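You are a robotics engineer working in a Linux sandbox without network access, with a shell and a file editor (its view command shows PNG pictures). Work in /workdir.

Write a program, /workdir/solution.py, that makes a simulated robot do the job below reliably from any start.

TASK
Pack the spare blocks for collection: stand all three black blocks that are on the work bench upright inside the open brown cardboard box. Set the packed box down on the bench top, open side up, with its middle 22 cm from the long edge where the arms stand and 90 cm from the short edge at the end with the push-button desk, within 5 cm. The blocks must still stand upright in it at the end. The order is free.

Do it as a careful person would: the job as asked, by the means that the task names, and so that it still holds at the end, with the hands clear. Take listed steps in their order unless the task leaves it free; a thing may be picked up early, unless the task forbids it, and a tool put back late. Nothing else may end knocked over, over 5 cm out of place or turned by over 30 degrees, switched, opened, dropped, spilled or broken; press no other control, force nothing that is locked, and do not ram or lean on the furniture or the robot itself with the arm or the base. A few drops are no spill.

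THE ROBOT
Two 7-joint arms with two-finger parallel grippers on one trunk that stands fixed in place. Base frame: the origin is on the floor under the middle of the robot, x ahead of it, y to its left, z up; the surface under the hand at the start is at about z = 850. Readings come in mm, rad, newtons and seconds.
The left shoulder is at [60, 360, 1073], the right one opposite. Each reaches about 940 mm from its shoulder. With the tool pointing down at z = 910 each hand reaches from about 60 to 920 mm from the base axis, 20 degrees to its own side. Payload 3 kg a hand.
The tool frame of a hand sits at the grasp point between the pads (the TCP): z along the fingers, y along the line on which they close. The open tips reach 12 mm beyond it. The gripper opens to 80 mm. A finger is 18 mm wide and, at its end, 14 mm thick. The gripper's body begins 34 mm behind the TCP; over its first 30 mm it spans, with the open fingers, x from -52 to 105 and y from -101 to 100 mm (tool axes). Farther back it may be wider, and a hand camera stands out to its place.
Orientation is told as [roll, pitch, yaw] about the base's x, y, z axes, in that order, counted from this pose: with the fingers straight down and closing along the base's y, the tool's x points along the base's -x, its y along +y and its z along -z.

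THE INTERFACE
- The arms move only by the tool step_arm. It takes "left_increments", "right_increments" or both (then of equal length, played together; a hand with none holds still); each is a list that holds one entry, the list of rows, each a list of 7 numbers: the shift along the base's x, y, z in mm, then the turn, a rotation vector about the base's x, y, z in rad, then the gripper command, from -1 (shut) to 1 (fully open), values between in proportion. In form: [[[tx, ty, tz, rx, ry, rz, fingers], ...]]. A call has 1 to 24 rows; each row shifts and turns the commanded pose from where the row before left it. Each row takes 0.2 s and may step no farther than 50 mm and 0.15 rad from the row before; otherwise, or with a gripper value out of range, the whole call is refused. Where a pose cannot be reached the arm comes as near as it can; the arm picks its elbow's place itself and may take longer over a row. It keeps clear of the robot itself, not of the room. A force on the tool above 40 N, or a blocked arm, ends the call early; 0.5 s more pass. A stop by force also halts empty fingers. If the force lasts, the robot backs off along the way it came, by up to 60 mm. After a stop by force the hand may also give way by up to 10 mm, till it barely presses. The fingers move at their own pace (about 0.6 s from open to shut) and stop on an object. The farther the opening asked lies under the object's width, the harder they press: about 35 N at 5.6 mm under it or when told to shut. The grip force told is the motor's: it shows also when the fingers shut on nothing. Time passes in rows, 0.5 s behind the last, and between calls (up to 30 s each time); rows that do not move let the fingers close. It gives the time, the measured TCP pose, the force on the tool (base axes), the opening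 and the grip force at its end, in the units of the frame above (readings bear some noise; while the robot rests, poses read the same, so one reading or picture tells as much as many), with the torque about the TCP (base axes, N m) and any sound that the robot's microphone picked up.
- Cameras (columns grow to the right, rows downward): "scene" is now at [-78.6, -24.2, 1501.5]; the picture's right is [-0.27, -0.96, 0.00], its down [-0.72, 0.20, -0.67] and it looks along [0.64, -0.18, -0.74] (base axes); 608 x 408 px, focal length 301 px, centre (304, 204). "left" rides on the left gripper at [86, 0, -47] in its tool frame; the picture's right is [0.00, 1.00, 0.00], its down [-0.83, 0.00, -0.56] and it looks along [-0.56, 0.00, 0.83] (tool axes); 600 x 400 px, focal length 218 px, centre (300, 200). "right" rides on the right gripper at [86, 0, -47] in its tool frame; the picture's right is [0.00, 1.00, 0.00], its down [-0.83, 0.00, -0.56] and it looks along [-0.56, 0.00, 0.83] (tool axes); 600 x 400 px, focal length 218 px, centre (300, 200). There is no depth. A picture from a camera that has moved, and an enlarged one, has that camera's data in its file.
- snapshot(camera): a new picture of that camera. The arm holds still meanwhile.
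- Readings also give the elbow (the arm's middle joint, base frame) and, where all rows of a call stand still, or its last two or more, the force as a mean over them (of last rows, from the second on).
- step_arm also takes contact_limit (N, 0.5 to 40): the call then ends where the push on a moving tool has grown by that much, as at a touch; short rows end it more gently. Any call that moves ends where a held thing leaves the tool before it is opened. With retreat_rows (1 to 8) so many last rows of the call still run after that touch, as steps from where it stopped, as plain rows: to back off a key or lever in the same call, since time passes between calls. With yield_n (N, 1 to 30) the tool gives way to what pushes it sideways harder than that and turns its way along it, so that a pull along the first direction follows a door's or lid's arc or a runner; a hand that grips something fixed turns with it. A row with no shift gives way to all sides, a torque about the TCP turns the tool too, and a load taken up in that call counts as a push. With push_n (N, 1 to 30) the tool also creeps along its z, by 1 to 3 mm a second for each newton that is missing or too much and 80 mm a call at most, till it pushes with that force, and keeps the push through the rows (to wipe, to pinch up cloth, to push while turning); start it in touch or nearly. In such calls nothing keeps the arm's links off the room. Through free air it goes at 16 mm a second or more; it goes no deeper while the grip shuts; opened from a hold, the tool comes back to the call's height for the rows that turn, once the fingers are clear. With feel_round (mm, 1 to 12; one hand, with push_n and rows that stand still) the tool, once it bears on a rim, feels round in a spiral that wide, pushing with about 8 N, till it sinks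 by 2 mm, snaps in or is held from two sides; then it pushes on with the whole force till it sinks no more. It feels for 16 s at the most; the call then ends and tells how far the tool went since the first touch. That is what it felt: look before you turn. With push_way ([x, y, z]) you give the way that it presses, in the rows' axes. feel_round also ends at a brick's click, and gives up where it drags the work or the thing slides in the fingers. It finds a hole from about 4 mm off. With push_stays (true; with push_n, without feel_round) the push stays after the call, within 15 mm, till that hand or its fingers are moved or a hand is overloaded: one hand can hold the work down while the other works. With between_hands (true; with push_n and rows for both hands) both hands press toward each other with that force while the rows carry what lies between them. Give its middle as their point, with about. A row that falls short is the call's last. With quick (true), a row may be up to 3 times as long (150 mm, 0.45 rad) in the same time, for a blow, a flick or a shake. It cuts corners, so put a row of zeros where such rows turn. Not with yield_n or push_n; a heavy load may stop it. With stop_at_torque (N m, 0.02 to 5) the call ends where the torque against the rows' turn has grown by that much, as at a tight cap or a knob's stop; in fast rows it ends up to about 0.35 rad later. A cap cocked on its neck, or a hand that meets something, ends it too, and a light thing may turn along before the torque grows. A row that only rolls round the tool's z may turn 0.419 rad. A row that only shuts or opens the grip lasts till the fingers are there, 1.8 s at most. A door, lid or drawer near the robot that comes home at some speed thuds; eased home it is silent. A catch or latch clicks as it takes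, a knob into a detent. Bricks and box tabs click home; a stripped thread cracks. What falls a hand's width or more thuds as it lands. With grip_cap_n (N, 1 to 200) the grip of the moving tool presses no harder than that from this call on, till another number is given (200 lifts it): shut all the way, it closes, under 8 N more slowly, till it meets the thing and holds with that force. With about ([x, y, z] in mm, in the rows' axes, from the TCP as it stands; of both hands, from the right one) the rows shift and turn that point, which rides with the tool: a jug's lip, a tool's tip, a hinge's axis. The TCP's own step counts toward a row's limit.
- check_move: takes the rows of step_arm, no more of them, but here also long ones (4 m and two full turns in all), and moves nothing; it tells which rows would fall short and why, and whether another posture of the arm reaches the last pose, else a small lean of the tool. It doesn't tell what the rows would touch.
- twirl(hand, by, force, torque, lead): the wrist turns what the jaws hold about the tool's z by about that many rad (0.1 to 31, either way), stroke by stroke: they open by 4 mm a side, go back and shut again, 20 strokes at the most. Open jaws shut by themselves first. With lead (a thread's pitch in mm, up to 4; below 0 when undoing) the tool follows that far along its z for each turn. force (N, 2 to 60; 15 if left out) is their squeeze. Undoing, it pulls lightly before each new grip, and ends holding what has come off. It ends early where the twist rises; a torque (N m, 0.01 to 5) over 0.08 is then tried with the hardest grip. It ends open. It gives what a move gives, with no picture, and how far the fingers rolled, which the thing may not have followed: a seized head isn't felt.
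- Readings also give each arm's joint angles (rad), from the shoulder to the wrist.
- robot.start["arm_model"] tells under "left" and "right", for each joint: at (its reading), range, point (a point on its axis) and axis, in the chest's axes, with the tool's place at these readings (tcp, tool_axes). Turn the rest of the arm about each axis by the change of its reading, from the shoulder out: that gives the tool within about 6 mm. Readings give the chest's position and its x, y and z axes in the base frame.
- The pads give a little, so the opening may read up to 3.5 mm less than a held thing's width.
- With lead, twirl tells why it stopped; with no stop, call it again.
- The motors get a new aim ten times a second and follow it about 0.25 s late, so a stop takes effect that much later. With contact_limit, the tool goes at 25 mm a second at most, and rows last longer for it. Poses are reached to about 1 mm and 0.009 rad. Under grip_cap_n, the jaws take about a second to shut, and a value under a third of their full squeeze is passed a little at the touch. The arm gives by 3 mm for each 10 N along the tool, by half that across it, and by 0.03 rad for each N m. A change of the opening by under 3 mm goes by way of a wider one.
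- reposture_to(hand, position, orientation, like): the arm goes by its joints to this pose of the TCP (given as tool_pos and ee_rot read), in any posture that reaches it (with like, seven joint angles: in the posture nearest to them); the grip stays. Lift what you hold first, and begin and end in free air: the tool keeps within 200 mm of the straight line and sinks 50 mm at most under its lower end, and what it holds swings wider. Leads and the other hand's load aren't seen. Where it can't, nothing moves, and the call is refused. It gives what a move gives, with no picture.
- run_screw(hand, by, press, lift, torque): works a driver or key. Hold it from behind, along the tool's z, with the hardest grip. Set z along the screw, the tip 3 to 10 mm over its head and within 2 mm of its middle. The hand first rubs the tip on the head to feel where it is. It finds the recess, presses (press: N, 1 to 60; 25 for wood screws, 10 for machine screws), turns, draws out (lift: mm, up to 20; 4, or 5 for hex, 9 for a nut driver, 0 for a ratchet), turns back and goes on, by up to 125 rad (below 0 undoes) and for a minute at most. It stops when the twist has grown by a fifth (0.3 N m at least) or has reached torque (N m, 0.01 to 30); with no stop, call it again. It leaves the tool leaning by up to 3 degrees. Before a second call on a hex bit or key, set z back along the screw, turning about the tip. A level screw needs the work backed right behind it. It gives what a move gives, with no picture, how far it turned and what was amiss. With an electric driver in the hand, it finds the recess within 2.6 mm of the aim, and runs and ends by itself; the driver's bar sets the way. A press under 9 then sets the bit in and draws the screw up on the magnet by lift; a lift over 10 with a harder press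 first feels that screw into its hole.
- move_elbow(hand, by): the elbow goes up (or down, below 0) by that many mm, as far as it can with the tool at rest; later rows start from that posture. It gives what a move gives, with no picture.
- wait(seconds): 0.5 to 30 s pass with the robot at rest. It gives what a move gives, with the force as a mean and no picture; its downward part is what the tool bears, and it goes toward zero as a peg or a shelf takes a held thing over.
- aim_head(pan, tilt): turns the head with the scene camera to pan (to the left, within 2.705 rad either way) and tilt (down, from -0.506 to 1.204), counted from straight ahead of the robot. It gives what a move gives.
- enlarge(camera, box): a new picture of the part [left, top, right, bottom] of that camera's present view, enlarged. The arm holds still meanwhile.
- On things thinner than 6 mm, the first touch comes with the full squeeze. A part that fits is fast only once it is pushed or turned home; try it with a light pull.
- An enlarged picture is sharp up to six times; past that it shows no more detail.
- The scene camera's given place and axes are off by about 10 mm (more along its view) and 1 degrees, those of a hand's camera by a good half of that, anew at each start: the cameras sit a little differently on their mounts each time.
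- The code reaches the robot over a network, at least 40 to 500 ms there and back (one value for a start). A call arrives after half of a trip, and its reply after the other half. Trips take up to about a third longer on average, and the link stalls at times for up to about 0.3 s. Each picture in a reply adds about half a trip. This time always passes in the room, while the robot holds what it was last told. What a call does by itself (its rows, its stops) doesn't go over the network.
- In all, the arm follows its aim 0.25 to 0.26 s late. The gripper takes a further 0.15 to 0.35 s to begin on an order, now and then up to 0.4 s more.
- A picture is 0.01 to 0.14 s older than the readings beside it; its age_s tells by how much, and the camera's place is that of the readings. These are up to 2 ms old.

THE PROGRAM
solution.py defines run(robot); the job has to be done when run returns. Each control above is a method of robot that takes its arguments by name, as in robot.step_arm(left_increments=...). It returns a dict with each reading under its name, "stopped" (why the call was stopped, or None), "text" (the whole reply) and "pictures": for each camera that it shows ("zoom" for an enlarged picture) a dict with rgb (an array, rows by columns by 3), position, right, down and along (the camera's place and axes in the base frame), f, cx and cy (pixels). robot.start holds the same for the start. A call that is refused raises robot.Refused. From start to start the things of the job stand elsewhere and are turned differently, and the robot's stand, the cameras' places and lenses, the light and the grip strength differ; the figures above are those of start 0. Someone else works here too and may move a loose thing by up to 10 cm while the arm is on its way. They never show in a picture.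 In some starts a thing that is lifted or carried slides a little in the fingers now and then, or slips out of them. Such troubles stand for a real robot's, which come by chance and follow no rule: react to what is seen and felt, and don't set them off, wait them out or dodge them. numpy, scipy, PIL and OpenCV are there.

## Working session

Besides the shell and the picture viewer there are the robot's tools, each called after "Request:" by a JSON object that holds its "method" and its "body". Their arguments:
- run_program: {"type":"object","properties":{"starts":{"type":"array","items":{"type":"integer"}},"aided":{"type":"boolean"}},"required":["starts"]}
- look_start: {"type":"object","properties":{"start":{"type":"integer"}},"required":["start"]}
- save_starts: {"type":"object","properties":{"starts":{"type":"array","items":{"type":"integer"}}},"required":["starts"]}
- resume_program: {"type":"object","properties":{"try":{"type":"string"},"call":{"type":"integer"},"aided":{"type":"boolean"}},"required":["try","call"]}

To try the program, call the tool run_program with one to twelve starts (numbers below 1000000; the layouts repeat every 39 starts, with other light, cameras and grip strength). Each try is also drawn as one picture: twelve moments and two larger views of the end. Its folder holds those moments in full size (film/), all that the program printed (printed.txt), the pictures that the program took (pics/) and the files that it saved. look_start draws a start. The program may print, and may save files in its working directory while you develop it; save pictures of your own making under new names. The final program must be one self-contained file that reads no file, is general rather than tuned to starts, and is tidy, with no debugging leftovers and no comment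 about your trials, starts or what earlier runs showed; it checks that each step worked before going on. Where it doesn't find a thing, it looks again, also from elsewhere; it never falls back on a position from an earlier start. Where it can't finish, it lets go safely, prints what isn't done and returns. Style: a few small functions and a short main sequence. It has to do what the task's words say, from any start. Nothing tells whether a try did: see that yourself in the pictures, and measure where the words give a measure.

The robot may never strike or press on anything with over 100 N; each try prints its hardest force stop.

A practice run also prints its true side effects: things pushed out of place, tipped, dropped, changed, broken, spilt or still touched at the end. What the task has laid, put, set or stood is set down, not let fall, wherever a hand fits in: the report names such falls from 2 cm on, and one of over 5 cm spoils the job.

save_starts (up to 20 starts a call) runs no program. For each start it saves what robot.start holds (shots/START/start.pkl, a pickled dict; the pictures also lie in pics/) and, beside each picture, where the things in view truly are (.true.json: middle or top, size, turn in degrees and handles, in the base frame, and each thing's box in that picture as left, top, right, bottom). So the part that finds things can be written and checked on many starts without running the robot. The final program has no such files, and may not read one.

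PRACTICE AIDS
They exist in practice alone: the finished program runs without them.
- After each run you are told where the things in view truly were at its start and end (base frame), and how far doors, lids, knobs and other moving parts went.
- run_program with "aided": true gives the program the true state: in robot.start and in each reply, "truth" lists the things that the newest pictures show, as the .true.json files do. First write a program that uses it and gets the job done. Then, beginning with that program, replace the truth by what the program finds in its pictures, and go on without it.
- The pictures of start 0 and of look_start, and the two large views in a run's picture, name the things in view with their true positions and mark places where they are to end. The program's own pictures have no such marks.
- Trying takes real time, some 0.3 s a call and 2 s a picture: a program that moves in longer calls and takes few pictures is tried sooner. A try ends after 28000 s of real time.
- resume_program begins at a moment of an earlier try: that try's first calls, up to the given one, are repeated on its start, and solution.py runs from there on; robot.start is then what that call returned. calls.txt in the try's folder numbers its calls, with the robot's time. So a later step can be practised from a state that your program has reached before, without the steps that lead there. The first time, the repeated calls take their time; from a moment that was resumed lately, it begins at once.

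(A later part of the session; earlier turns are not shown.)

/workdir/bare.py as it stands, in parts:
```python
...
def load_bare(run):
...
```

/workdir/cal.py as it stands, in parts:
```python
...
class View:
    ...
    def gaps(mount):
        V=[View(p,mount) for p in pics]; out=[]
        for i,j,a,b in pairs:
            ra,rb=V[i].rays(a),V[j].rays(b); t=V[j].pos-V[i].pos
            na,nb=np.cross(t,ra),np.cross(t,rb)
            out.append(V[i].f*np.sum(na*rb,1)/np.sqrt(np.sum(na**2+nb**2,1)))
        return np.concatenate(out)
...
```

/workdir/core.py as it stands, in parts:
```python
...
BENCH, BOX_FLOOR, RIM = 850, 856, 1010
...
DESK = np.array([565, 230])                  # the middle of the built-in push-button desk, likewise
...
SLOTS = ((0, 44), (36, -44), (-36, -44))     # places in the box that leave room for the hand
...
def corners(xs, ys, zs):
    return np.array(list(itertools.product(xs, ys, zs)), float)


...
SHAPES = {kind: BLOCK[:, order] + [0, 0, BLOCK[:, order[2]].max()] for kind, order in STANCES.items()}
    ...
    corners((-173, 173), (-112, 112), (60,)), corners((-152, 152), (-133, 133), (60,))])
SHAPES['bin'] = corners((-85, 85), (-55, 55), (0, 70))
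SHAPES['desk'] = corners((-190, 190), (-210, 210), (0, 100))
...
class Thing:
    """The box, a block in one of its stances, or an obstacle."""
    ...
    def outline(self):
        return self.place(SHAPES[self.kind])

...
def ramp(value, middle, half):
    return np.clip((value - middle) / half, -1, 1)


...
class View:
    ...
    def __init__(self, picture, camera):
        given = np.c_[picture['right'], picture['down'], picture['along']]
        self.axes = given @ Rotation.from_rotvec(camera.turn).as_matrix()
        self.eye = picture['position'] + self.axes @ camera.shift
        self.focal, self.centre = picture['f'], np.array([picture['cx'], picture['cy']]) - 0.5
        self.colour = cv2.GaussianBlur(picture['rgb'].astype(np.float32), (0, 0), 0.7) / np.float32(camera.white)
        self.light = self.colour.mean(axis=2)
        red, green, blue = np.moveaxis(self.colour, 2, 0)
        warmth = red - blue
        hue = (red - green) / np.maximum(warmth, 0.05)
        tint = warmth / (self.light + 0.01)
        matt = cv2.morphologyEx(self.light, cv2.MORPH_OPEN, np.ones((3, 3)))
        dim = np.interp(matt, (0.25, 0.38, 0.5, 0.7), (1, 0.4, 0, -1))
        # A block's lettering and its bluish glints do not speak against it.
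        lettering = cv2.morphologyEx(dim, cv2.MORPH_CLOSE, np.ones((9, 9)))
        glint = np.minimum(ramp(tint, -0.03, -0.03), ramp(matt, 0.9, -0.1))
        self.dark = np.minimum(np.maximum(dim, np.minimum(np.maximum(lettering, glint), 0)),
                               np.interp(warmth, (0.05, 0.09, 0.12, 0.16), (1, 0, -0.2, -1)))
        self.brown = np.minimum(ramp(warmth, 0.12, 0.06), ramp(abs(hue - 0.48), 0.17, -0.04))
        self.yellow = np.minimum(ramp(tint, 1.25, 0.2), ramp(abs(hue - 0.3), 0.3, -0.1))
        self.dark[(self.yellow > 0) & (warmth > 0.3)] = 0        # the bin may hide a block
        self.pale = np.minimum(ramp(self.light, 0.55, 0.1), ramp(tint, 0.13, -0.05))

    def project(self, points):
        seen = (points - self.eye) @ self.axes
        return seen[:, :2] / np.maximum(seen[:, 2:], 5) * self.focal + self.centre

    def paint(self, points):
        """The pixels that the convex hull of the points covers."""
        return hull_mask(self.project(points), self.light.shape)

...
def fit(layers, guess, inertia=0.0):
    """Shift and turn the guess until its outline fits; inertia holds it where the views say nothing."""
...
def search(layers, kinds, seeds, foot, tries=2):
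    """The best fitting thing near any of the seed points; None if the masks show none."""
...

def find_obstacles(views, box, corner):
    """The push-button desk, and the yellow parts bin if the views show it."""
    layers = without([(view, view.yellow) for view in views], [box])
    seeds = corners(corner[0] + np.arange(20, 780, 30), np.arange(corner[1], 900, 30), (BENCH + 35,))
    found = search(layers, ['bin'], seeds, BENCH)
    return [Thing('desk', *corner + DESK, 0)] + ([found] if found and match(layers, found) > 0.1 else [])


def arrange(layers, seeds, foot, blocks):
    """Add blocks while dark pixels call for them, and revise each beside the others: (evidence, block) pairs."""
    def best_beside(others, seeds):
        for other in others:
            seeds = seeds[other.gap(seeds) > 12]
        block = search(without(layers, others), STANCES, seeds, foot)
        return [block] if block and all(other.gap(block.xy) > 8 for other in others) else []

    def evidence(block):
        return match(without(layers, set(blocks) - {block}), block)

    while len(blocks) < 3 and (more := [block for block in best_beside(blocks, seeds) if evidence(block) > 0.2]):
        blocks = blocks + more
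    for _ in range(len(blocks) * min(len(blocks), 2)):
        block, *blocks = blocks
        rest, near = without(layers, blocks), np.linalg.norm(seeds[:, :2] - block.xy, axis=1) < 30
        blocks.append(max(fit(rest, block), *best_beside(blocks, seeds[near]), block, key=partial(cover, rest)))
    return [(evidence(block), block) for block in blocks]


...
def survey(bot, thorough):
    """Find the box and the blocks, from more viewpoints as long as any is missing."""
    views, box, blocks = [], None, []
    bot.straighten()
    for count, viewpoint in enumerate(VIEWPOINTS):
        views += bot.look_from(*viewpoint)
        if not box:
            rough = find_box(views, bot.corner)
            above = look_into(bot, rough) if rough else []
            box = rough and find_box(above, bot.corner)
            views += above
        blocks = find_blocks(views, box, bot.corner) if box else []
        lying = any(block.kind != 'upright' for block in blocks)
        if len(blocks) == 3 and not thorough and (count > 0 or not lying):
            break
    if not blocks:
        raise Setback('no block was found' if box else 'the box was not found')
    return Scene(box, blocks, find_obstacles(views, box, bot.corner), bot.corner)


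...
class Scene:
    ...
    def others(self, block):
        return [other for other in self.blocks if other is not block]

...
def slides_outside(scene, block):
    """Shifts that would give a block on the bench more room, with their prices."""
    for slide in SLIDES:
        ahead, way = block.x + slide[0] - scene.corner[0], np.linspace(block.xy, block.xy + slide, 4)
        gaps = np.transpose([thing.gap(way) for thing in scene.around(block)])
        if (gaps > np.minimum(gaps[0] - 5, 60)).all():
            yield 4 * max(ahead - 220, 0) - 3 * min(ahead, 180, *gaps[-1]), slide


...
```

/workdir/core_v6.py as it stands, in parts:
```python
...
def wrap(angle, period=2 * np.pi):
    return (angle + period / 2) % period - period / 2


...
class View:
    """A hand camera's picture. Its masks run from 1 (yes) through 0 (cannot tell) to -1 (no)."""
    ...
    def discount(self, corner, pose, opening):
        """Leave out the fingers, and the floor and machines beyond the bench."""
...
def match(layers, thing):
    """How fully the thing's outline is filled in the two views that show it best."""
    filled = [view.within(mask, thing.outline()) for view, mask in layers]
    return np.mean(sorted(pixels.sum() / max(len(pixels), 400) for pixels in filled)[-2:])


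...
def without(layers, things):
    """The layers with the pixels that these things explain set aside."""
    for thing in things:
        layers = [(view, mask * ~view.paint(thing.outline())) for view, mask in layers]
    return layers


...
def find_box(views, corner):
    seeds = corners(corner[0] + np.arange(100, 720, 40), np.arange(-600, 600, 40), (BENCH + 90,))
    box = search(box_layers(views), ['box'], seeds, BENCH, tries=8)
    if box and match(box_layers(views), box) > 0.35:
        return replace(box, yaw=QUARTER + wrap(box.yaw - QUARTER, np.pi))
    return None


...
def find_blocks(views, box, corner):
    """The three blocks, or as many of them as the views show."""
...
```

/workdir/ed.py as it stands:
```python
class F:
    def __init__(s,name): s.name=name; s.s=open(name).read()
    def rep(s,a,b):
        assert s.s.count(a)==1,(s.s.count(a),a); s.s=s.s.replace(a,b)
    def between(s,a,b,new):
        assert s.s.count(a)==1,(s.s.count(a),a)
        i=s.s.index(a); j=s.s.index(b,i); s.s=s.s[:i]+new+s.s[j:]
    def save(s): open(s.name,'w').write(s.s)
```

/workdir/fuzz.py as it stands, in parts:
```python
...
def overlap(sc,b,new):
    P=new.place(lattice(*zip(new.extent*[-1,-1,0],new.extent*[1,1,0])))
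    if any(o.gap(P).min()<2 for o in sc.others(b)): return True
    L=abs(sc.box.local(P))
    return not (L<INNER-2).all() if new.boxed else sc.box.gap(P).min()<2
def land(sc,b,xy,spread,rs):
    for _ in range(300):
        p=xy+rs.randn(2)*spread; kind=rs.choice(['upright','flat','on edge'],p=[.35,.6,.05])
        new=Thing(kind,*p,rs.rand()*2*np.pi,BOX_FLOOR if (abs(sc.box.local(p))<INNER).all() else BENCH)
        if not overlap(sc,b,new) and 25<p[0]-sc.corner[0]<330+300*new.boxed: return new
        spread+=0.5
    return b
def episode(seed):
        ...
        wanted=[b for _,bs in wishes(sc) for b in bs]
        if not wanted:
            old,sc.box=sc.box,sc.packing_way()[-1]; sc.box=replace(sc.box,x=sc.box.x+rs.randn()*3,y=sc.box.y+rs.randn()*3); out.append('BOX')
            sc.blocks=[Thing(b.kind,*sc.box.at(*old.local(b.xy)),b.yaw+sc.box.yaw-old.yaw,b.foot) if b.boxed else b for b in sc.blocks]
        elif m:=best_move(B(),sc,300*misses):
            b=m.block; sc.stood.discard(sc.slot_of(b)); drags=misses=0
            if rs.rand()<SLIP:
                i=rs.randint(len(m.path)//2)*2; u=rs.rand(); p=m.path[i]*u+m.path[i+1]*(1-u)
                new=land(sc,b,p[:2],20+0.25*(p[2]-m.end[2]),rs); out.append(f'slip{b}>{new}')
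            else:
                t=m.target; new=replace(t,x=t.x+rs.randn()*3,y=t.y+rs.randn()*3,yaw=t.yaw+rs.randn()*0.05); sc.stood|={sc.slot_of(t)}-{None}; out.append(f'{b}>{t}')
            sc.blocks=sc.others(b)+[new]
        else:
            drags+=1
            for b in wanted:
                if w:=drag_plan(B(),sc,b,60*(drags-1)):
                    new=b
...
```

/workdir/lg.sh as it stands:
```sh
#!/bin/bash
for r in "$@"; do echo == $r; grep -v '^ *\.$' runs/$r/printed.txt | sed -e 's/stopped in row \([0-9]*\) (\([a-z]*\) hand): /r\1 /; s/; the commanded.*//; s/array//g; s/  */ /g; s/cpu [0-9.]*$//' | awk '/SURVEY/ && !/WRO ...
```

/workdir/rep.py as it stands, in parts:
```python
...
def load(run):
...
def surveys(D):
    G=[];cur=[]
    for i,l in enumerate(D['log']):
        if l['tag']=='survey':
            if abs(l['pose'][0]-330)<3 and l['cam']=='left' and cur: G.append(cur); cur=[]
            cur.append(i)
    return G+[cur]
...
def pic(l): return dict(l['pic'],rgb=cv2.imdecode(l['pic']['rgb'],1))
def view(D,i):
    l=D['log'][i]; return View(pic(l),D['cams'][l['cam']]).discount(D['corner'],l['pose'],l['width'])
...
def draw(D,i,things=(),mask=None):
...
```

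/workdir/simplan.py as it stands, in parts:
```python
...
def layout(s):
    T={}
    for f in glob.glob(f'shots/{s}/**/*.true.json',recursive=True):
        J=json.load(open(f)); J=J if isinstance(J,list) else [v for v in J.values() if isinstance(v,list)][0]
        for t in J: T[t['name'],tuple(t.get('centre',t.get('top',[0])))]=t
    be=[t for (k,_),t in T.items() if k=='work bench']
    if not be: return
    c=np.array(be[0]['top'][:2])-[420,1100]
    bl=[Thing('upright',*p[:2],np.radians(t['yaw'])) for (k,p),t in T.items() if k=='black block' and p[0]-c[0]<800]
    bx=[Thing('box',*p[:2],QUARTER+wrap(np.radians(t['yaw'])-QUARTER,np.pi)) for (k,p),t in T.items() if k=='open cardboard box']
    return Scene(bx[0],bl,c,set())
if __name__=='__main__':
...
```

```bash
cd /workdir && nproc && cat > bins.py <<'E'
import sys, os, pickle
from bare import *
import core_v6 as old
def get(run):
    f=f'/tmp/D_{run}.pkl'
    if not os.path.exists(f): pickle.dump(load_bare(run),open(f,'wb'))
    return pickle.load(open(f,'rb'))
def oview(D,i):
    l=D['log'][i]; return old.View(pic(l),D['cams'][l['cam']]).discount(D['corner'],l['pose'],l['width'])
if __name__=='__main__':
  for run in sys.argv[1:]:
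    D=get(run); G=surveys(D); c=D['corner']; line=run[-4:]
    for k in (0,len(G)//2,len(G)-1):
        g=G[k]; V=[view(D,i) for i in g]; box=find_box(V[2:5],c); t0=time.process_time()
        O=find_obstacles(V,box,c); t=time.process_time()-t0
        L=without([(v,v.yellow) for v in V],[box])
        line+=f" | {(O[1].xy-c-[420,530]).round()} {np.degrees(wrap(O[1].yaw,np.pi)):.0f} m{match(L,O[1]):.2f}" if len(O)>1 else ' | NONE'
        if k==0:
            B=find_blocks(V,box,c); A=old.find_blocks([oview(D,i) for i in g],box,c)
            d=[min((np.linalg.norm(a.xy-b.xy)+100*(a.kind!=b.kind) for a in A)) for b in B]
            line+=f" t{t:.1f} blocks {len(B)} diff {max(d):.1f}"
    print(line,flush=True)
E
ls runs | grep -E '^04[345]' | OMP_NUM_THREADS=1 timeout 570 xargs -P 4 -n 3 python bins.py 2>&1 | sed 's/  */ /g' | sort
```

```text
2
1007 | [ 4. -8.] 2 m0.56 t0.1 blocks 3 diff 0.0 | [ 17. -11.] -11 m0.41 | [ 18. -14.] -11 m0.42
1008 | [ 7. -1.] 0 m0.49 t0.1 blocks 3 diff 0.0 | [17. -7.] -7 m0.44 | [14. -6.] -5 m0.48
1009 | [ 5. -3.] 0 m0.62 t0.1 blocks 3 diff 0.0 | [10. -2.] 0 m0.60 | [13. -7.] -2 m0.58
1010 | [ 5. -6.] 0 m0.72 t0.1 blocks 3 diff 0.0 | [10. -3.] 0 m0.54 | [15. -6.] -7 m0.50
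1011 | [ 6. -4.] -0 m0.58 t0.1 blocks 3 diff 0.0 | [14. -5.] -1 m0.52 | [18. -6.] -4 m0.51
1012 | [ 6. -2.] -0 m0.52 t0.1 blocks 3 diff 0.0 | [11. -4.] -3 m0.46 | [16. -6.] -5 m0.47
1013 | [ 5. -1.] -0 m0.42 t0.1 blocks 3 diff 0.0 | [10. -2.] 1 m0.43 | [ 18. -12.] -11 m0.40
1014 | [ 4. -10.] -0 m0.52 t0.1 blocks 3 diff 0.0 | [13. -9.] -9 m0.36 | [15. -7.] -9 m0.36
1015 | [ 5. -9.] 0 m0.77 t0.1 blocks 3 diff 0.0 | [10. -3.] 0 m0.58 | [17. -8.] -4 m0.54
1016 | [ 5. -2.] 2 m0.48 t0.1 blocks 3 diff 0.0 | [11. -4.] -3 m0.46 | [17. -4.] -5 m0.45
1017 | [ 7. -7.] 0 m0.68 t0.1 blocks 3 diff 0.0 | [12. -2.] 0 m0.53 | [16. -4.] -3 m0.50
1018 | [ 6. -3.] 0 m0.52 t0.1 blocks 3 diff 0.0 | [12. -2.] 0 m0.55 | [16. -6.] -6 m0.51
1019 | [ 6. -4.] 1 m0.57 t0.1 blocks 3 diff 0.0 | [15. -6.] -7 m0.44 | [18. -9.] -8 m0.44
1020 | [ 6. -9.] 2 m0.79 t0.1 blocks 3 diff 0.0 | [12. -2.] -1 m0.57 | [14. -2.] -0 m0.57
1021 | [ 5. -11.] 1 m0.66 t0.1 blocks 3 diff 0.0 | [ 9. -3.] 1 m0.47 | [13. -8.] -6 m0.47
1022 | [ 3. -7.] 2 m0.60 t0.1 blocks 3 diff 0.0 | [ 6. -2.] -0 m0.50 | [16. -7.] -0 m0.49
1023 | [ 6. -7.] -0 m0.62 t0.1 blocks 3 diff 0.0 | [13. -6.] -5 m0.47 | [17. -7.] -7 m0.48
1024 | [ 6. -8.] 2 m0.53 t0.1 blocks 3 diff 0.0 | [13. -6.] -6 m0.45 | [17. -7.] -7 m0.44
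1025 | [ 5. -10.] 0 m0.60 t0.1 blocks 3 diff 0.0 | [ 16. -10.] -7 m0.48 | [17. -9.] -8 m0.48
1026 | [ 9. -8.] -0 m0.59 t0.1 blocks 3 diff 0.0 | [17. -8.] -6 m0.51 | [14. -7.] -6 m0.54
1027 | [ 6. -9.] -0 m0.64 t0.1 blocks 3 diff 0.0 | [10. -3.] -1 m0.45 | [16. -9.] -4 m0.48
1028 | [ 7. -2.] 0 m0.51 t0.1 blocks 3 diff 0.0 | [11. -0.] -1 m0.42 | [15. -6.] -7 m0.39
1029 | [ 5. -4.] 1 m0.52 t0.1 blocks 3 diff 0.0 | [ 8. -3.] 0 m0.47 | [16. -8.] -3 m0.49
1030 | [ 7. -2.] -1 m0.52 t0.1 blocks 3 diff 0.0 | [14. -5.] -6 m0.45 | [17. -9.] -9 m0.44
1031 | [ 7. -6.] -1 m0.56 t0.1 blocks 3 diff 0.8 | [24. -1.] 0 m0.45 | [29. -7.] -5 m0.43
1032 | [ 7. -7.] -0 m0.65 t0.1 blocks 3 diff 0.0 | [14. -7.] -8 m0.39 | [19. -6.] -7 m0.44
1033 | [6. 1.] -0 m0.29 t0.1 blocks 3 diff 0.0 | [14. -5.] -8 m0.38 | [18. -7.] -8 m0.36
1034 | [ 4. -2.] 0 m0.52 t0.1 blocks 3 diff 0.0 | [ 7. -3.] 0 m0.51 | [15. -9.] -7 m0.49
1035 | [ 12. -10.] -0 m0.43 t0.1 blocks 3 diff 0.1 | [20. -7.] -5 m0.37 | [19. -6.] -8 m0.35
1036 | [ 4. -8.] -0 m0.54 t0.1 blocks 3 diff 0.0 | [ 8. -0.] -0 m0.43 | [18. -6.] -8 m0.36
1037 | [ 4. -1.] -0 m0.51 t0.2 blocks 3 diff 0.0 | [ 5. -2.] 0 m0.58 | [15. -9.] -8 m0.53
1038 | [ 5. -1.] -0 m0.45 t0.1 blocks 3 diff 0.0 | [10. -1.] -1 m0.47 | [14. -7.] -7 m0.43
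1039 | [11. -4.] -6 m0.32 t0.1 blocks 3 diff 0.0 | [ 16. -13.] -13 m0.30 | [ 17. -12.] -11 m0.29
1040 | [ 5. -7.] -0 m0.50 t0.1 blocks 3 diff 0.0 | [15. -6.] -8 m0.39 | [20. -5.] -8 m0.41
1041 | [ 7. -11.] 1 m0.51 t0.1 blocks 3 diff 0.0 | [ 16. -10.] -0 m0.44 | [-17. -33.] 30 m0.55
1042 | [ 11. -10.] 1 m0.52 t0.1 blocks 3 diff 0.0 | [15. -6.] -8 m0.44 | [15. -7.] -8 m0.43
```

```bash
cd /workdir && cat > /tmp/v3.py <<'E'
import sys; sys.path.append('/workdir')
from bins import *
SHAPES['bin'] = np.vstack([corners((-85, 85), (-52, 52), (0, 30)), corners((-45, 85), (-55, 55), (70,))])
rows=[]
for run in ('045_start1039','045_start1033','044_start1020'):
    D=get(run); G=surveys(D); c=D['corner']; g=G[-1]; b=Thing('bin',*(c+[420,530]),0); row=[]
    for i in (g[1],g[3]):
        v=view(D,i); p=v.project(np.array([[*b.xy,885]]))[0].astype(int)
        for m in (None,'yellow'):
            im=draw(D,i,[b],m); im=np.pad(im,((80,80),(80,80),(0,0)))[p[1]+10:p[1]+150,p[0]+10:p[0]+150]
            row.append(cv2.resize(im,None,fx=2,fy=2,interpolation=cv2.INTER_CUBIC))
    rows.append(np.hstack(row))
cv2.imwrite('v/a.png',np.vstack(rows))
E
OMP_NUM_THREADS=1 python /tmp/v3.py
```

```text
(no output)
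```

View /workdir/v/a.png

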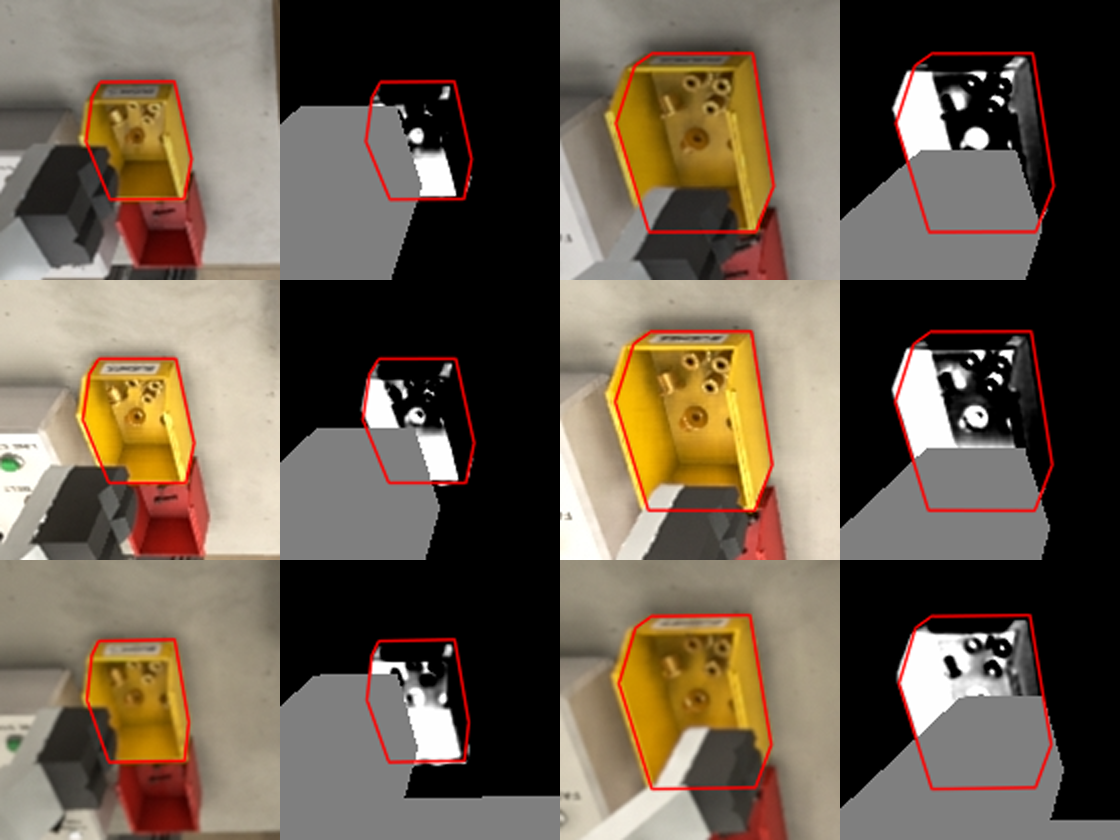

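```bash
cd /workdir && cat > /tmp/v4.py <<'E'
import sys; sys.path.append('/workdir')
from bins import *
SHAPES['bin'] = np.vstack([corners((-80, 80), (-45, 45), (0, 30)), corners((-45, 80), (-45, 45), (65,))])
import os
for run in [r for r in sorted(os.listdir('runs')) if r[:3] in('043','044','045')][::3]:
    D=get(run); G=surveys(D); c=D['corner']; g=G[-1]; b=Thing('bin',*(c+[420,530]),0); V=[view(D,i) for i in g]; box=find_box(V[2:5],c); A=[];B=[]
    for v in V:
        y=(v.colour[...,1]-v.colour[...,2])/(v.light+0.05); ok=v.yellow!=0
        A.append(y[v.paint(b.outline())&ok&~v.paint(box.outline())]); B.append(y[v.paint(box.outline())&(v.brown>0.5)])
    print(run,np.percentile(np.concatenate(A),[5,10,25,50,90])*100,np.percentile(np.concatenate(B),[50,90,99,99.9])*100)
E
OMP_NUM_THREADS=1 python /tmp/v4.py
```

```text
043_start1007 [ 53.3  68.5  82.9  98.6 114.8] [20.1 28.3 37.4 42.1]
043_start1010 [ 56.   75.   91.8 104.7 117. ] [19.6 34.5 42.1 45. ]
043_start1013 [ 54.4  67.6  81.   97.7 114.7] [20.2 28.7 37.6 42.7]
043_start1016 [ 43.7  60.4  81.3 101.3 115.6] [21.1 29.6 35.7 40.4]
044_start1019 [ 44.4  63.9  83.4  99.5 114.5] [19.8 27.9 35.4 38.5]
044_start1022 [ 51.8  66.2  83.5 100.9 113.9] [20.4 29.5 36.7 41.4]
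044_start1025 [ 51.2  70.4  87.6 101.  115.1] [19.3 31.9 38.1 41.7]
044_start1028 [ 46.4  61.4  79.8  99.9 116.5] [20.9 29.  38.3 42.4]
045_start1031 [ 12.7  48.2  78.   98.4 116. ] [20.  28.9 35.6 40.4]
045_start1034 [ 50.7  68.9  86.4 101.2 114.4] [20.2 30.6 37.2 40.8]
045_start1037 [ 52.3  71.5  87.1 106.5 117. ] [21.9 32.8 41.9 45.5]
045_start1040 [ 43.5  62.1  82.7  98.8 114.9] [19.7 27.3 35.1 39.4]
```

```bash
cd /workdir && cat > /tmp/e2.py <<'E'
import sys; sys.path.append('/workdir')
from ed import F
f=F('/workdir/core.py')
f.between("        self.yellow = np.minimum","        self.pale","""        self.yellow = ramp((green - blue) / (self.light + 0.05), 0.5, 0.1)
        self.dark = np.maximum(self.dark, np.minimum(self.yellow, 0))        # the bin may hide a block
""")
f.rep("SHAPES['bin'] = corners((-85, 85), (-55, 55), (0, 70))","SHAPES['bin'] = np.vstack([corners((-85, 85), (-52, 52), (0, 30)), corners((-45, 85), (-55, 55), (70,))])")
f.rep("match(layers, found) > 0.1","match(layers, found) > 0.25")
f.save()
E
python /tmp/e2.py; ls runs | grep -E '^04[345]' | OMP_NUM_THREADS=1 timeout 570 xargs -P 2 -n 3 python bins.py 2>&1 | sed 's/  */ /g' | sort
```

```text
1007 | [ 9. -5.] -0 m0.96 t0.1 blocks 3 diff 0.0 | [ 3. -5.] 2 m0.81 | [ 4. -5.] 2 m0.80
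1008 | [10. -5.] -0 m0.96 t0.1 blocks 3 diff 0.0 | [ 3. -6.] 1 m0.85 | [ 2. -6.] 0 m0.87
1009 | [13. -6.] -1 m0.97 t0.1 blocks 3 diff 0.0 | [ 4. -5.] 1 m0.86 | [ 4. -5.] 1 m0.82
1010 | [ 8. -4.] -1 m0.96 t0.1 blocks 3 diff 0.0 | [13. -5.] -1 m0.97 | [ 4. -4.] 1 m0.83
1011 | [ 3. -5.] -0 m0.98 t0.1 blocks 3 diff 0.0 | [ 5. -6.] 1 m0.89 | [ 5. -5.] 2 m0.85
1012 | [20. -7.] -1 m0.96 t0.1 blocks 3 diff 0.0 | [14. -6.] -1 m0.96 | [16. -5.] -1 m0.85
1013 | [13. -6.] -1 m0.93 t0.1 blocks 3 diff 0.0 | [12. -5.] 0 m0.95 | [15. -5.] 0 m0.91
1014 | [10. -4.] -1 m0.97 t0.1 blocks 3 diff 0.0 | [10. -4.] -1 m0.93 | [15. -5.] -0 m0.90
1015 | [ 6. -5.] 0 m0.98 t0.1 blocks 3 diff 0.0 | [13. -6.] 0 m0.96 | [ 7. -5.] 1 m0.84
1016 | [13. -3.] -0 m0.96 t0.1 blocks 3 diff 0.0 | [17. -3.] 0 m0.96 | [19. -3.] 1 m0.89
1017 | [11. -2.] -0 m0.98 t0.1 blocks 3 diff 0.0 | [13. -4.] -0 m0.92 | [ 6. -4.] 1 m0.86
1018 | [13. -6.] 0 m0.96 t0.1 blocks 3 diff 0.0 | [ 6. -6.] 1 m0.89 | [ 5. -6.] 1 m0.87
1019 | [ 9. -6.] -0 m0.94 t0.1 blocks 3 diff 0.0 | [12. -4.] 0 m0.93 | [17. -5.] -0 m0.90
1020 | [15. -5.] -0 m0.96 t0.1 blocks 3 diff 0.8 | [14. -4.] -1 m0.88 | [18. -5.] -0 m0.89
1021 | [ 5. -7.] -1 m0.97 t0.1 blocks 3 diff 0.4 | [10. -5.] -0 m0.94 | [ 3. -7.] 1 m0.85
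1022 | [-1. -5.] -0 m0.98 t0.1 blocks 3 diff 0.0 | [16. -5.] -0 m0.97 | [15. -6.] -0 m0.90
1023 | [10. -5.] -0 m0.96 t0.2 blocks 3 diff 0.0 | [14. -3.] -0 m0.92 | [ 4. -5.] 1 m0.80
1024 | [10. -5.] -0 m0.97 t0.1 blocks 3 diff 0.0 | [13. -5.] -0 m0.95 | [ 5. -7.] 0 m0.84
1025 | [10. -8.] -1 m0.97 t0.1 blocks 3 diff 0.0 | [ 2. -7.] 1 m0.85 | [ 1. -7.] 0 m0.84
1026 | [14. -5.] -1 m0.97 t0.1 blocks 3 diff 0.0 | [ 5. -5.] 1 m0.84 | [ 6. -6.] 0 m0.86
1027 | [ 3. -4.] -0 m0.97 t0.1 blocks 3 diff 0.0 | [13. -4.] -0 m0.90 | [ 6. -5.] 0 m0.84
1028 | [ 1. -5.] -0 m0.94 t0.1 blocks 3 diff 0.0 | [12. -4.] -1 m0.91 | [16. -5.] -1 m0.91
1029 | [ 2. -6.] 0 m0.97 t0.1 blocks 3 diff 0.0 | [14. -5.] -1 m0.92 | [ 3. -6.] 1 m0.82
1030 | [ 5. -5.] 0 m0.93 t0.1 blocks 3 diff 0.0 | [12. -4.] 0 m0.93 | [ 6. -5.] 1 m0.80
1031 | [15. -3.] 0 m0.97 t0.1 blocks 3 diff 0.9 | [16. -3.] 4 m0.91 | [15. -3.] 3 m0.85
1032 | [12. -4.] -1 m0.96 t0.1 blocks 3 diff 0.0 | [ 5. -5.] 1 m0.91 | [ 6. -5.] 1 m0.85
1033 | [11. -5.] -0 m0.83 t0.1 blocks 3 diff 0.0 | [12. -4.] -0 m0.93 | [ 5. -5.] 1 m0.85
1034 | [16. -6.] -0 m0.97 t0.1 blocks 3 diff 0.4 | [10. -6.] -1 m0.96 | [ 4. -6.] 1 m0.86
1035 | [23. -5.] -1 m0.96 t0.1 blocks 3 diff 1.3 | [ 5. -4.] 1 m0.84 | [ 7. -4.] 1 m0.84
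1036 | [ 1. -4.] -1 m0.98 t0.1 blocks 3 diff 0.0 | [18. -5.] -1 m0.96 | [ 5. -5.] -0 m0.83
1037 | [-0. -5.] -1 m0.97 t0.1 blocks 3 diff 0.0 | [13. -5.] -0 m0.96 | [ 4. -6.] 1 m0.80
1038 | [ 8. -5.] -0 m0.95 t0.1 blocks 3 diff 0.0 | [11. -4.] 0 m0.95 | [ 3. -5.] 1 m0.87
1039 | [ 7. -6.] 0 m0.83 t0.1 blocks 3 diff 0.2 | [13. -5.] -1 m0.82 | [13. -5.] -1 m0.85
1040 | [ 9. -2.] -1 m0.97 t0.1 blocks 3 diff 0.0 | [14. -3.] -1 m0.92 | [ 6. -4.] 1 m0.83
1041 | [14. -6.] -1 m0.96 t0.1 blocks 3 diff 0.0 | [ 5. -12.] -0 m0.86 | [-24. -37.] 26 m0.95
1042 | [14. -5.] 0 m0.96 t0.1 blocks 3 diff 0.0 | [ 5. -5.] 1 m0.87 | [ 4. -5.] 1 m0.87
```

```bash
cd /workdir && cat > /tmp/e3.py <<'E'
import sys; sys.path.append('/workdir')
from ed import F
f=F('/workdir/core.py')
f.between("def find_obstacles","def arrange",'''def find_bins(views, box, corner):
    """The yellow parts bin, with its low lip to the front, if the views show it."""
    layers = without([(view, view.yellow) for view in views], [box])
    seeds = corners(corner[0] + np.arange(20, 780, 30), np.arange(corner[1], 900, 30), (BENCH + 35,))
    found = search(layers, ['bin'], seeds, BENCH)
    return [fit(layers, replace(found, yaw=wrap(found.yaw, np.pi)))] if found and match(layers, found) > 0.3 else []


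''')
f.rep("    return Scene(box, blocks, find_obstacles(views, box, bot.corner), bot.corner)",
"    return Scene(box, blocks, [Thing('desk', *bot.corner + DESK, 0), *find_bins(views, box, bot.corner)], bot.corner)")
f.save()
f=F('/workdir/bins.py'); f.rep("O=find_obstacles(V,box,c)","O=[0]+find_bins(V,box,c)"); f.save()
f=F('/workdir/simplan.py'); f.rep("Scene(bx[0],bl,c,set())","Scene(bx[0],bl,[Thing('desk',*c+DESK,0),Thing('bin',*c+[423,527],0)],c,set())"); f.save()
f=F('/workdir/fuzz.py'); f.rep("for o in sc.others(b)): return True","for o in sc.others(b)+sc.obstacles): return True"); f.rep("<330+300*new.boxed","<470+300*new.boxed"); f.rep("20+0.25*(p[2]-m.end[2])","30+0.45*(p[2]-m.end[2])"); f.save()
E
python /tmp/e3.py; ls runs | grep -E '^04[345]' | OMP_NUM_THREADS=1 timeout 570 xargs -P 2 -n 3 python bins.py 2>&1 | sed 's/  */ /g; s/t0.. blocks 3 diff [0-9.]*//; s/m0\...//g' | sort | paste - - ; OMP_NUM_THREADS=1 python simplan.py 17 25 21 6 7 20 | cut -c1-260
```

```text
1007 | [ 2. -5.] 1   | [ 3. -5.] 2  | [ 4. -5.] 2 	1008 | [ 3. -6.] 0   | [ 3. -6.] 1  | [ 2. -5.] 0 
1009 | [ 3. -6.] 0   | [ 4. -5.] 1  | [ 4. -5.] 1 	1010 | [ 2. -4.] -0   | [ 4. -4.] 1  | [ 4. -4.] 1 
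1011 | [ 3. -5.] -0   | [ 5. -6.] 1  | [ 5. -5.] 2 	1012 | [ 3. -6.] -0   | [ 5. -6.] 0  | [ 6. -5.] 2 
1013 | [ 2. -6.] 0   | [ 3. -5.] 1  | [ 4. -5.] 1 	1014 | [ 1. -4.] -0   | [ 2. -5.] 2  | [ 3. -6.] 1 
1015 | [ 2. -5.] -1   | [ 4. -5.] 0  | [ 7. -5.] 1 	1016 | [ 1. -4.] -0   | [ 2. -4.] 2  | [ 1. -3.] 0 
1017 | [ 5. -3.] -0   | [ 6. -5.] 1  | [ 6. -4.] 1 	1018 | [ 5. -6.] 1   | [ 6. -6.] 1  | [ 5. -6.] 1 
1019 | [ 2. -6.] 0   | [ 3. -5.] 1  | [ 3. -5.] 1 	1020 | [ 4. -5.] -1   | [ 4. -4.] 0  | [ 4. -4.] -1 
1021 | [ 2. -7.] 0   | [ 3. -6.] 0  | [ 3. -7.] 1 	1022 | [-1. -5.] -0   | [ 3. -4.] -0  | [ 5. -6.] 1 
1023 | [ 1. -5.] 0   | [ 3. -4.] 1  | [ 4. -5.] 1 	1024 | [ 3. -5.] -0   | [ 6. -6.] 1  | [ 5. -7.] 0 
1025 | [ 2. -7.] 0   | [ 2. -7.] 1  | [ 1. -7.] 0 	1026 | [ 3. -5.] 0   | [ 5. -5.] 1  | [ 6. -6.] 0 
1027 | [ 3. -4.] -0   | [ 3. -4.] 1  | [ 5. -5.] -0 	1028 | [ 1. -5.] -0   | [ 4. -4.] 0  | [ 5. -6.] 1 
1029 | [ 2. -6.] 0   | [ 2. -5.] 0  | [ 3. -6.] 1 	1030 | [ 3. -5.] -0   | [ 4. -5.] 1  | [ 6. -5.] 1 
1031 | [ 4. -3.] 1   | [15. -3.] 3  | [15. -3.] 3 	1032 | [ 4. -5.] 0   | [ 5. -5.] 1  | [ 6. -5.] 1 
1033 | [ 1. -6.] 0   | [ 4. -5.] 1  | [ 6. -5.] 1 	1034 | [ 2. -6.] 1   | [ 2. -6.] 0  | [ 4. -7.] 1 
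1035 | [ 6. -5.] 2   | [ 4. -4.] 0  | [ 7. -4.] 1 	1036 | [ 1. -4.] -1   | [ 4. -5.] 1  | [ 5. -5.] -0 
1037 | [-0. -5.] -1   | [ 4. -5.] 1  | [ 4. -6.] 1 	1038 | [ 2. -5.] 0   | [ 3. -5.] 1  | [ 3. -5.] 1 
1039 | [ 2. -8.] 2   | [ 2. -5.] 0  | [ 1. -5.] -0 	1040 | [ 4. -3.] -0   | [ 5. -4.] 1  | [ 6. -4.] 1 
1041 | [ 5. -6.] -0   | [ 5. -12.] -0  | [-24. -37.] 26 	1042 | [ 3. -5.] 0   | [ 5. -5.] 1  | [ 4. -5.] 1 
17: park[114,930]>[ 180,1265][20]L180 0.7s park[159,791]>[150,460][20]L150P 0.4s BOX pack pack pack
25: park[ 67,707]>[150,495][20]L150 0.8s park[248,915]>[ 180,1265][20, 20, 20]L225PW 0.3s BOX pack pack pack
21: park[311,678]>[180,530][20, 20, 20]L225 1.5s park[  43,1202]>[ 150,1405][20]L150 3.0s park[ 74,903]>[ 180,1265][20]L180 0.4s BOX pack pack pack
20: park[266,613]>[180,390][20, 20, 20]L225 1.4s park[  69,1096]>[ 180,1230][20]L180 0.7s park[ 84,831]>[180,565][20]L180 0.2s BOX pack pack pack
```

```bash
cd /workdir && (OMP_NUM_THREADS=1 timeout 540 python fuzz.py 0 60 > fz1.txt & OMP_NUM_THREADS=1 timeout 540 python fuzz.py 100 160 > fz2.txt; wait); cat fz1.txt fz2.txt | grep -E '^[0-9]' | awk '{n++; ok+=$2=="True"; d+=$7; s+=$5} END {print n, ok, s, d}'; grep -h -E '^[0-9]+ False' fz1.txt fz2.txt; grep -h STUCK fz1.txt fz2.txt | cut -c1-200; python - <<'E'
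import pickle,sys
sys.path.append('/workdir')
from bins import *
for run,ks in (('045_start1041',(6,10)),('045_start1031',(13,))):
    D=get(run); G=surveys(D)
    for k in ks: print(run,k,D['log'][G[k][0]]['n'])
E
```

```text
111 107 424 73
104 False 22 slips 6 drags 8 10s
112 False 11 slips 1 drags 8 10s
132 False 27 slips 11 drags 8 28s
137 False 22 slips 5 drags 8 7s
045_start1041 6 208
045_start1041 10 339
045_start1031 13 415
```

```bash
cd /workdir && for s in 104 112 132 137; do awk -v s=$s '$1==s{p=1;print;next} /^[0-9]/{p=0} p' fz2.txt | tail -10 | cut -c1-200; python - <<E
from simplan import *
sc=pickle.load(open('/tmp/fz$s.pkl','rb')); print(sc.corner,sc.obstacles)
E
done
```

```text
    slip<upright 605 -94 -2 in>><flat 591 -115 112 in>
    drag<upright 518 -114 285 in>><upright 523 -108 285 in>
    drag<upright 523 -108 285 in>><upright 523 -108 285 in>
    drag<upright 523 -108 285 in>><upright 523 -108 285 in>
    drag<upright 523 -108 285 in>><upright 523 -108 285 in>
    drag<upright 523 -108 285 in>><upright 525 -104 285 in>
    drag<upright 525 -104 285 in>><upright 525 -104 285 in>
    drag<upright 525 -104 285 in>><upright 525 -104 285 in>
    drag<upright 525 -104 285 in>><upright 525 -104 285 in>
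    END <box 560 -55 90> [<flat 455 -318 166>, <flat 591 -115 112 in>, <upright 525 -104 285 in>]
[ 290. -950.] [<desk 855 -720 0>, <bin 713 -423 0>]
    slip<upright 427 -202 -26>><flat 385 -334 277>
    drag<flat 385 -334 277>><flat 385 -334 277>
    drag<flat 385 -334 277>><flat 385 -334 277>
    drag<flat 385 -334 277>><flat 385 -334 277>
    drag<flat 385 -334 277>><flat 385 -334 277>
    drag<flat 385 -334 277>><flat 385 -334 277>
    drag<flat 385 -334 277>><flat 385 -334 277>
    drag<flat 385 -334 277>><flat 385 -334 277>
    drag<flat 385 -334 277>><flat 385 -334 277>
    END <box 691 -58 117> [<upright 463 -354 177>, <upright 473 279 7>, <flat 385 -334 277>]
[ 290. -950.] [<desk 855 -720 0>, <bin 713 -423 0>]
    <upright 423 233 9>><upright 517 -100 0 in>
    drag<flat 334 -146 98>><flat 334 -96 98>
    drag<flat 334 -96 98>><flat 334 -46 98>
    drag<flat 334 -46 98>><flat 334 -96 98>
    drag<flat 334 -96 98>><flat 334 -46 98>
    drag<flat 334 -46 98>><flat 334 4 98>
    drag<flat 334 4 98>><flat 334 -96 98>
    drag<flat 334 -96 98>><flat 334 -196 98>
    drag<flat 334 -196 98>><flat 334 -96 98>
    END <box 561 -100 90> [<upright 604 -63 184 in>, <upright 519 -100 -2 in>, <flat 334 -96 98>]
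[  240. -1000.] [<desk 805 -770 0>, <bin 663 -473 0>]
    <upright 435 585 337>><upright 517 -102 180 in>
    drag<flat 710 -335 43>><flat 688 -335 43>
    drag<flat 688 -335 43>><flat 688 -335 43>
    drag<flat 688 -335 43>><flat 688 -335 43>
    drag<flat 688 -335 43>><flat 688 -335 43>
    drag<flat 688 -335 43>><flat 688 -335 43>
    drag<flat 688 -335 43>><flat 688 -335 43>
    drag<flat 688 -335 43>><flat 688 -335 43>
    drag<flat 688 -335 43>><flat 688 -335 43>
    END <box 561 -102 90> [<upright 607 -62 181 in>, <upright 518 -100 182 in>, <flat 688 -335 43>]
[  290. -1000.] [<desk 855 -770 0>, <bin 713 -473 0>]
```

```bash
cd /workdir && cat > /tmp/e4.py <<'E'
import sys; sys.path.append('/workdir')
from ed import F
f=F('/workdir/core.py')
f.rep("""            yield 4 * max(ahead - 220, 0) - 3 * min(ahead, 180, *gaps[-1]), slide
""","""            aside = abs(way[-1, 1] - scene.box.y)
            yield 4 * max(ahead - 220, 0) - 3 * min(ahead, 180, *gaps[-1]) - aside / 2, slide
""")
f.save()
E
python /tmp/e4.py; cat >> tail.py <<'E'
PRESTOOD = False
_pack = pack_and_deliver
def pack_and_deliver(bot, stood):
    if PRESTOOD: stood.update(SLOTS)
    _pack(bot, stood)
_find_bins = find_bins
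def find_bins(views, box, corner):
    r = _find_bins(views, box, corner); off = [(b.xy - corner - [423, 525]).round() for b in r]
    if not r or np.linalg.norm(off[0]) > 6: print('  BIN', r, off)
    return r
E
cat core.py > solution.py && sed 's/^PRESTOOD = False/PRESTOOD = True/' tail.py >> solution.py; sed -n '335,340p' runs/045_start1041/calls.txt; sed -n '411,416p' runs/045_start1031/calls.txt; for s in 132 137 112; do OMP_NUM_THREADS=1 python fuzz.py $s $((s+1)) | head -1; done
```

```text
335 566.7 s snapshot
336 567.6 s step_arm
337 569.2 s step_arm
338 570.8 s step_arm
339 571.5 s step_arm
340 574.9 s step_arm
411 767.4 s snapshot
412 773.6 s step_arm
413 773.8 s snapshot
414 775.1 s step_arm
415 777.1 s step_arm
416 778.0 s step_arm
132 True 24 slips 12 drags 2 32s
137 False 22 slips 5 drags 8 9s
112 True 13 slips 1 drags 5 12s
```

Request:
{"method": "resume_program", "body": {"try": "045_start1041", "call": 338, "aided": true}}

```text
start 1041: the program ran to its end; ended at 1057 s after 290 calls; force stops 0; side effects: none; picture: runs/046_start1041/film.png
truly, at the start (base frame, mm): black block middle [343.0, 265.0, 898.0], turned -126.0 degrees; ship carton top [681.0, 99.0, 856.0], turned 0.0 degrees; black block middle [428.0, -52.0, 898.0], turned 50.0 degrees; black block middle [453.0, -178.0, 898.0], turned 101.0 degrees; open cardboard box middle [683.0, 96.0, 930.0], turned 0.0 degrees; work bench top [710.0, 200.0, 850.0], turned -90.0 degrees; plug gauge middle [659.0, 435.0, 856.0], turned -78.0 degrees; pivot bush middle [652.0, -342.0, 863.0], turned -90.0 degrees; pivot bush middle [648.0, -372.0, 863.0], turned -70.0 degrees; pivot bush middle [678.0, -358.0, 863.0], turned -50.0 degrees; parts bin middle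 [710.0, -370.0, 885.0], turned -90.0 degrees; pivot bush middle [677.0, -403.0, 864.0], turned -76.0 degrees; pivot bush middle [724.0, -390.0, 864.0], turned 34.0 degrees; parts scale tare button middle [644.0, 635.0, 869.0], slid to -0.0 (shut 0.0, open 2.0)
truly, at the end (base frame, mm): black block middle [562.0, 42.0, 904.0], turned -180.0 degrees; ship carton top [510.0, 3.0, 856.0], turned 90.0 degrees; black block middle [471.0, 3.0, 904.0], turned 0.0 degrees; black block middle [554.0, -33.0, 904.0], turned -180.0 degrees; open cardboard box middle [513.0, 5.0, 930.0], turned 90.0 degrees; pivot bush middle [657.0, -342.0, 863.0], turned -91.0 degrees; pivot bush middle [653.0, -371.0, 863.0], turned -71.0 degrees; pivot bush middle [683.0, -358.0, 863.0], turned -51.0 degrees; pivot bush middle [682.0, -403.0, 864.0], turned -77.0 degrees; parts bin middle [721.0, -371.0, 885.0], turned -93.0 degrees; pivot bush middle [730.0, -335.0, 864.0], turned -133.0 degrees; line start button middle [725.0, -525.0, 943.0], slid to -0.0 (shut 0.0, open 4.0); pivot bush middle [729.0, -390.0, 864.0], turned 33.0 degrees; far belt button middle [815.0, -525.0, 943.0], slid to -0.0 (shut 0.0, open 4.0)
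truly, parts that move: parts scale tare button slides from 0 (shut) to 2 (open) mm: -0 at the start, -0 to -0 on the way, -0 at the end; line start button slides from 0 (shut) to 4 (open) mm: -0 at the start, -0 to -0 on the way, -0 at the end; stop button slides from 0 (shut) to 4 (open) mm: -0 at the start, -0 to -0 on the way, -0 at the end; reset button slides from 0 (shut) to 4 (open) mm: -0 at the start, -0 to -0 on the way, -0 at the end; emergency stop button slides from 0 (shut) to 7 (open) mm: 0 at the start, 0 to 0 on the way, 0 at the end; far belt button slides from 0 (shut) to 4 (open) mm: -0 at the start, -0 to -0 on the way, -0 at the end; near belt button slides from 0 (shut) to 4 (open) mm: -0 at the start, -0 to -0 on the way, -0 at the end; air valve lever turns from 0 (shut) to 90 (open) degrees: 0 at the start, 0 to 0 on the way, 0 at the end
                                                                                                                                                                                                                                                                                                                                                                                                                                                                                                                                                                                                                                                                                                                                                                                                                                                                                                                                                                                                                                                                                                                                                                                                                                                                                                                                                                                                                                                                                                                                                                                  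                                                                                                                                                                                                                                                                                                                                                                                                                                                                                                                                                                                                                                                                                                                                                                                                                                                                                                                                                                                                                .
```

```bash
cd /workdir && W=200 ./lg.sh 046_start1041
```

```text
== 046_start1041
576s #8 CAL [([0.69, 0.06, -0.11], ([ 3.2, 7.5, -5. ])), ([0.08, -0.14, -0.02], ([-1.9, -5.3, 0.9]))] [ 292. -898.] goal error [2. 2.]
583s #8 ELBOW [1310.5, 1346.1] None
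 BIN [<bin 728 -373 -1>] [([13., 0.])]
597s #15 SURVEY <box 558 17 90> [<on edge 578 -335 19>, <flat 508 -210 262>, <upright 611 57 1 in>] 
597s #15 MOVE <on edge 578 -335 19> [right a0 h49 t0 p0.00] -> <on edge 472 -613 -90> lifts [20, 20, 20] lane 225 
634s #17 ELBOW [1321.1, 1349.1] None
 BIN [<bin 727 -372 -2>] [([12., 1.])]
647s #24 SURVEY <box 558 17 90> [<on edge 473 -613 270>, <flat 508 -210 262>, <upright 609 57 180 in>] 
647s #24 MOVE <on edge 473 -613 270> [right a25 h56 t0 p0.79] -> <upright 473 -613 270> lifts [30] lane 181 
692s #26 ELBOW [1320.1, 1307.0] None
 BIN [<bin 726 -372 -2>] [([11., 1.])]
706s #33 SURVEY <box 557 17 90> [<flat 507 -210 263>, <upright 473 -613 92>, <upright 609 57 180 in>] 
706s #33 MOVE <upright 473 -613 92> [right a0 h73 t0 p0.00] -> <upright 601 -19 -0 in> lifts [178] lane 309 
750s #37 ELBOW [1320.5, 1312.1] None
 BIN [<bin 726 -372 -2>] [([11., 1.])]
766s #44 SURVEY <box 557 17 90> [<flat 507 -210 262>, <upright 601 -17 181 in>, <upright 608 55 181 in>] 
766s #44 MOVE <flat 507 -210 262> [right a-22 h22 t180 p0.00] -> <flat 472 -438 -90> lifts [188, 32, 32] lane 110 
808s #46 ELBOW [1320.5, 1307.8] None
 BIN [<bin 728 -373 -2>] [([13., 0.])]
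824s #53 SURVEY <box 558 17 90> [<flat 471 -433 270>, <upright 601 -17 1 in>, <upright 610 55 0 in>] 
824s #53 MOVE <flat 471 -433 270> [right a25 h21 t0 p0.79] -> <upright 471 -433 360> lifts [0] lane 179 
Looking again: the load slipped.
848s #55 at [(([ 471.7, -447.5, 945.7, -0. , 0.1, -1.6]), 0.0)] r9 the held thing left the tool
860s #55 ELBOW [1317.5, 1308.8] None
 BIN [<bin 728 -372 -1>] [([13., 1.])]
874s #62 SURVEY <box 558 17 90> [<flat 473 -421 270>, <upright 609 54 181 in>, <upright 603 -17 3 in>] 
874s #62 MOVE <flat 473 -421 270> [right a25 h21 t0 p0.79] -> <upright 473 -421 360> lifts [0] lane 181 
Looking again: the load slipped.
897s #64 at [(([ 470.8, -436.1, 944. , -0. , 0.1, -1.6]), 0.2)] r8 the held thing left the tool
909s #64 ELBOW [1321.6, 1310.4] None
 BIN [<bin 726 -372 -2>] [([11., 1.])]
922s #71 SURVEY <box 558 17 90> [<flat 474 -418 264>, <upright 601 -17 0 in>, <upright 610 55 1 in>] 
922s #71 MOVE <flat 474 -418 264> [right a25 h21 t0 p0.79] -> <upright 474 -418 354> lifts [0] lane 182 
962s #73 ELBOW [1324.6, 1341.0] None
 BIN [<bin 727 -373 -1>] [([12., 0.])]
968s #78 SURVEY <box 557 17 90> [<upright 475 -418 -8>, <upright 602 -17 180 in>, <upright 610 55 1 in>] 
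968s #78 MOVE <upright 475 -418 -8> [right a0 h73 t180 p0.00] -> <upright 513 17 -0 in> lifts [14, 180] lane 180 
1016s #83 ELBOW [1313.2, 1338.9] None
 BIN [<bin 727 -373 -1>] [([12., 0.])]
1022s #88 SURVEY <box 558 17 90> [<upright 520 18 181 in>, <upright 601 -16 -0 in>, <upright 608 54 -0 in>] 
1022s #88 BOX <box 558 17 90> <box 512 2 90>
1022s #88 HOLD {'left': (([157., -0.]), np.float64(-0.0)), 'right': (([-157., 0.]), np.float64(-0.0))} refused 0
1051s #90 ELBOW [1320.6, 1338.7] None
 BIN [<bin 727 -373 -0>] [([12., 0.])]
1057s #95 SURVEY <box 511 4 90> [<upright 474 5 181 in>, <upright 554 -30 181 in>, <upright 562 40 0 in>] 
Done.
1057s #95 END 
```

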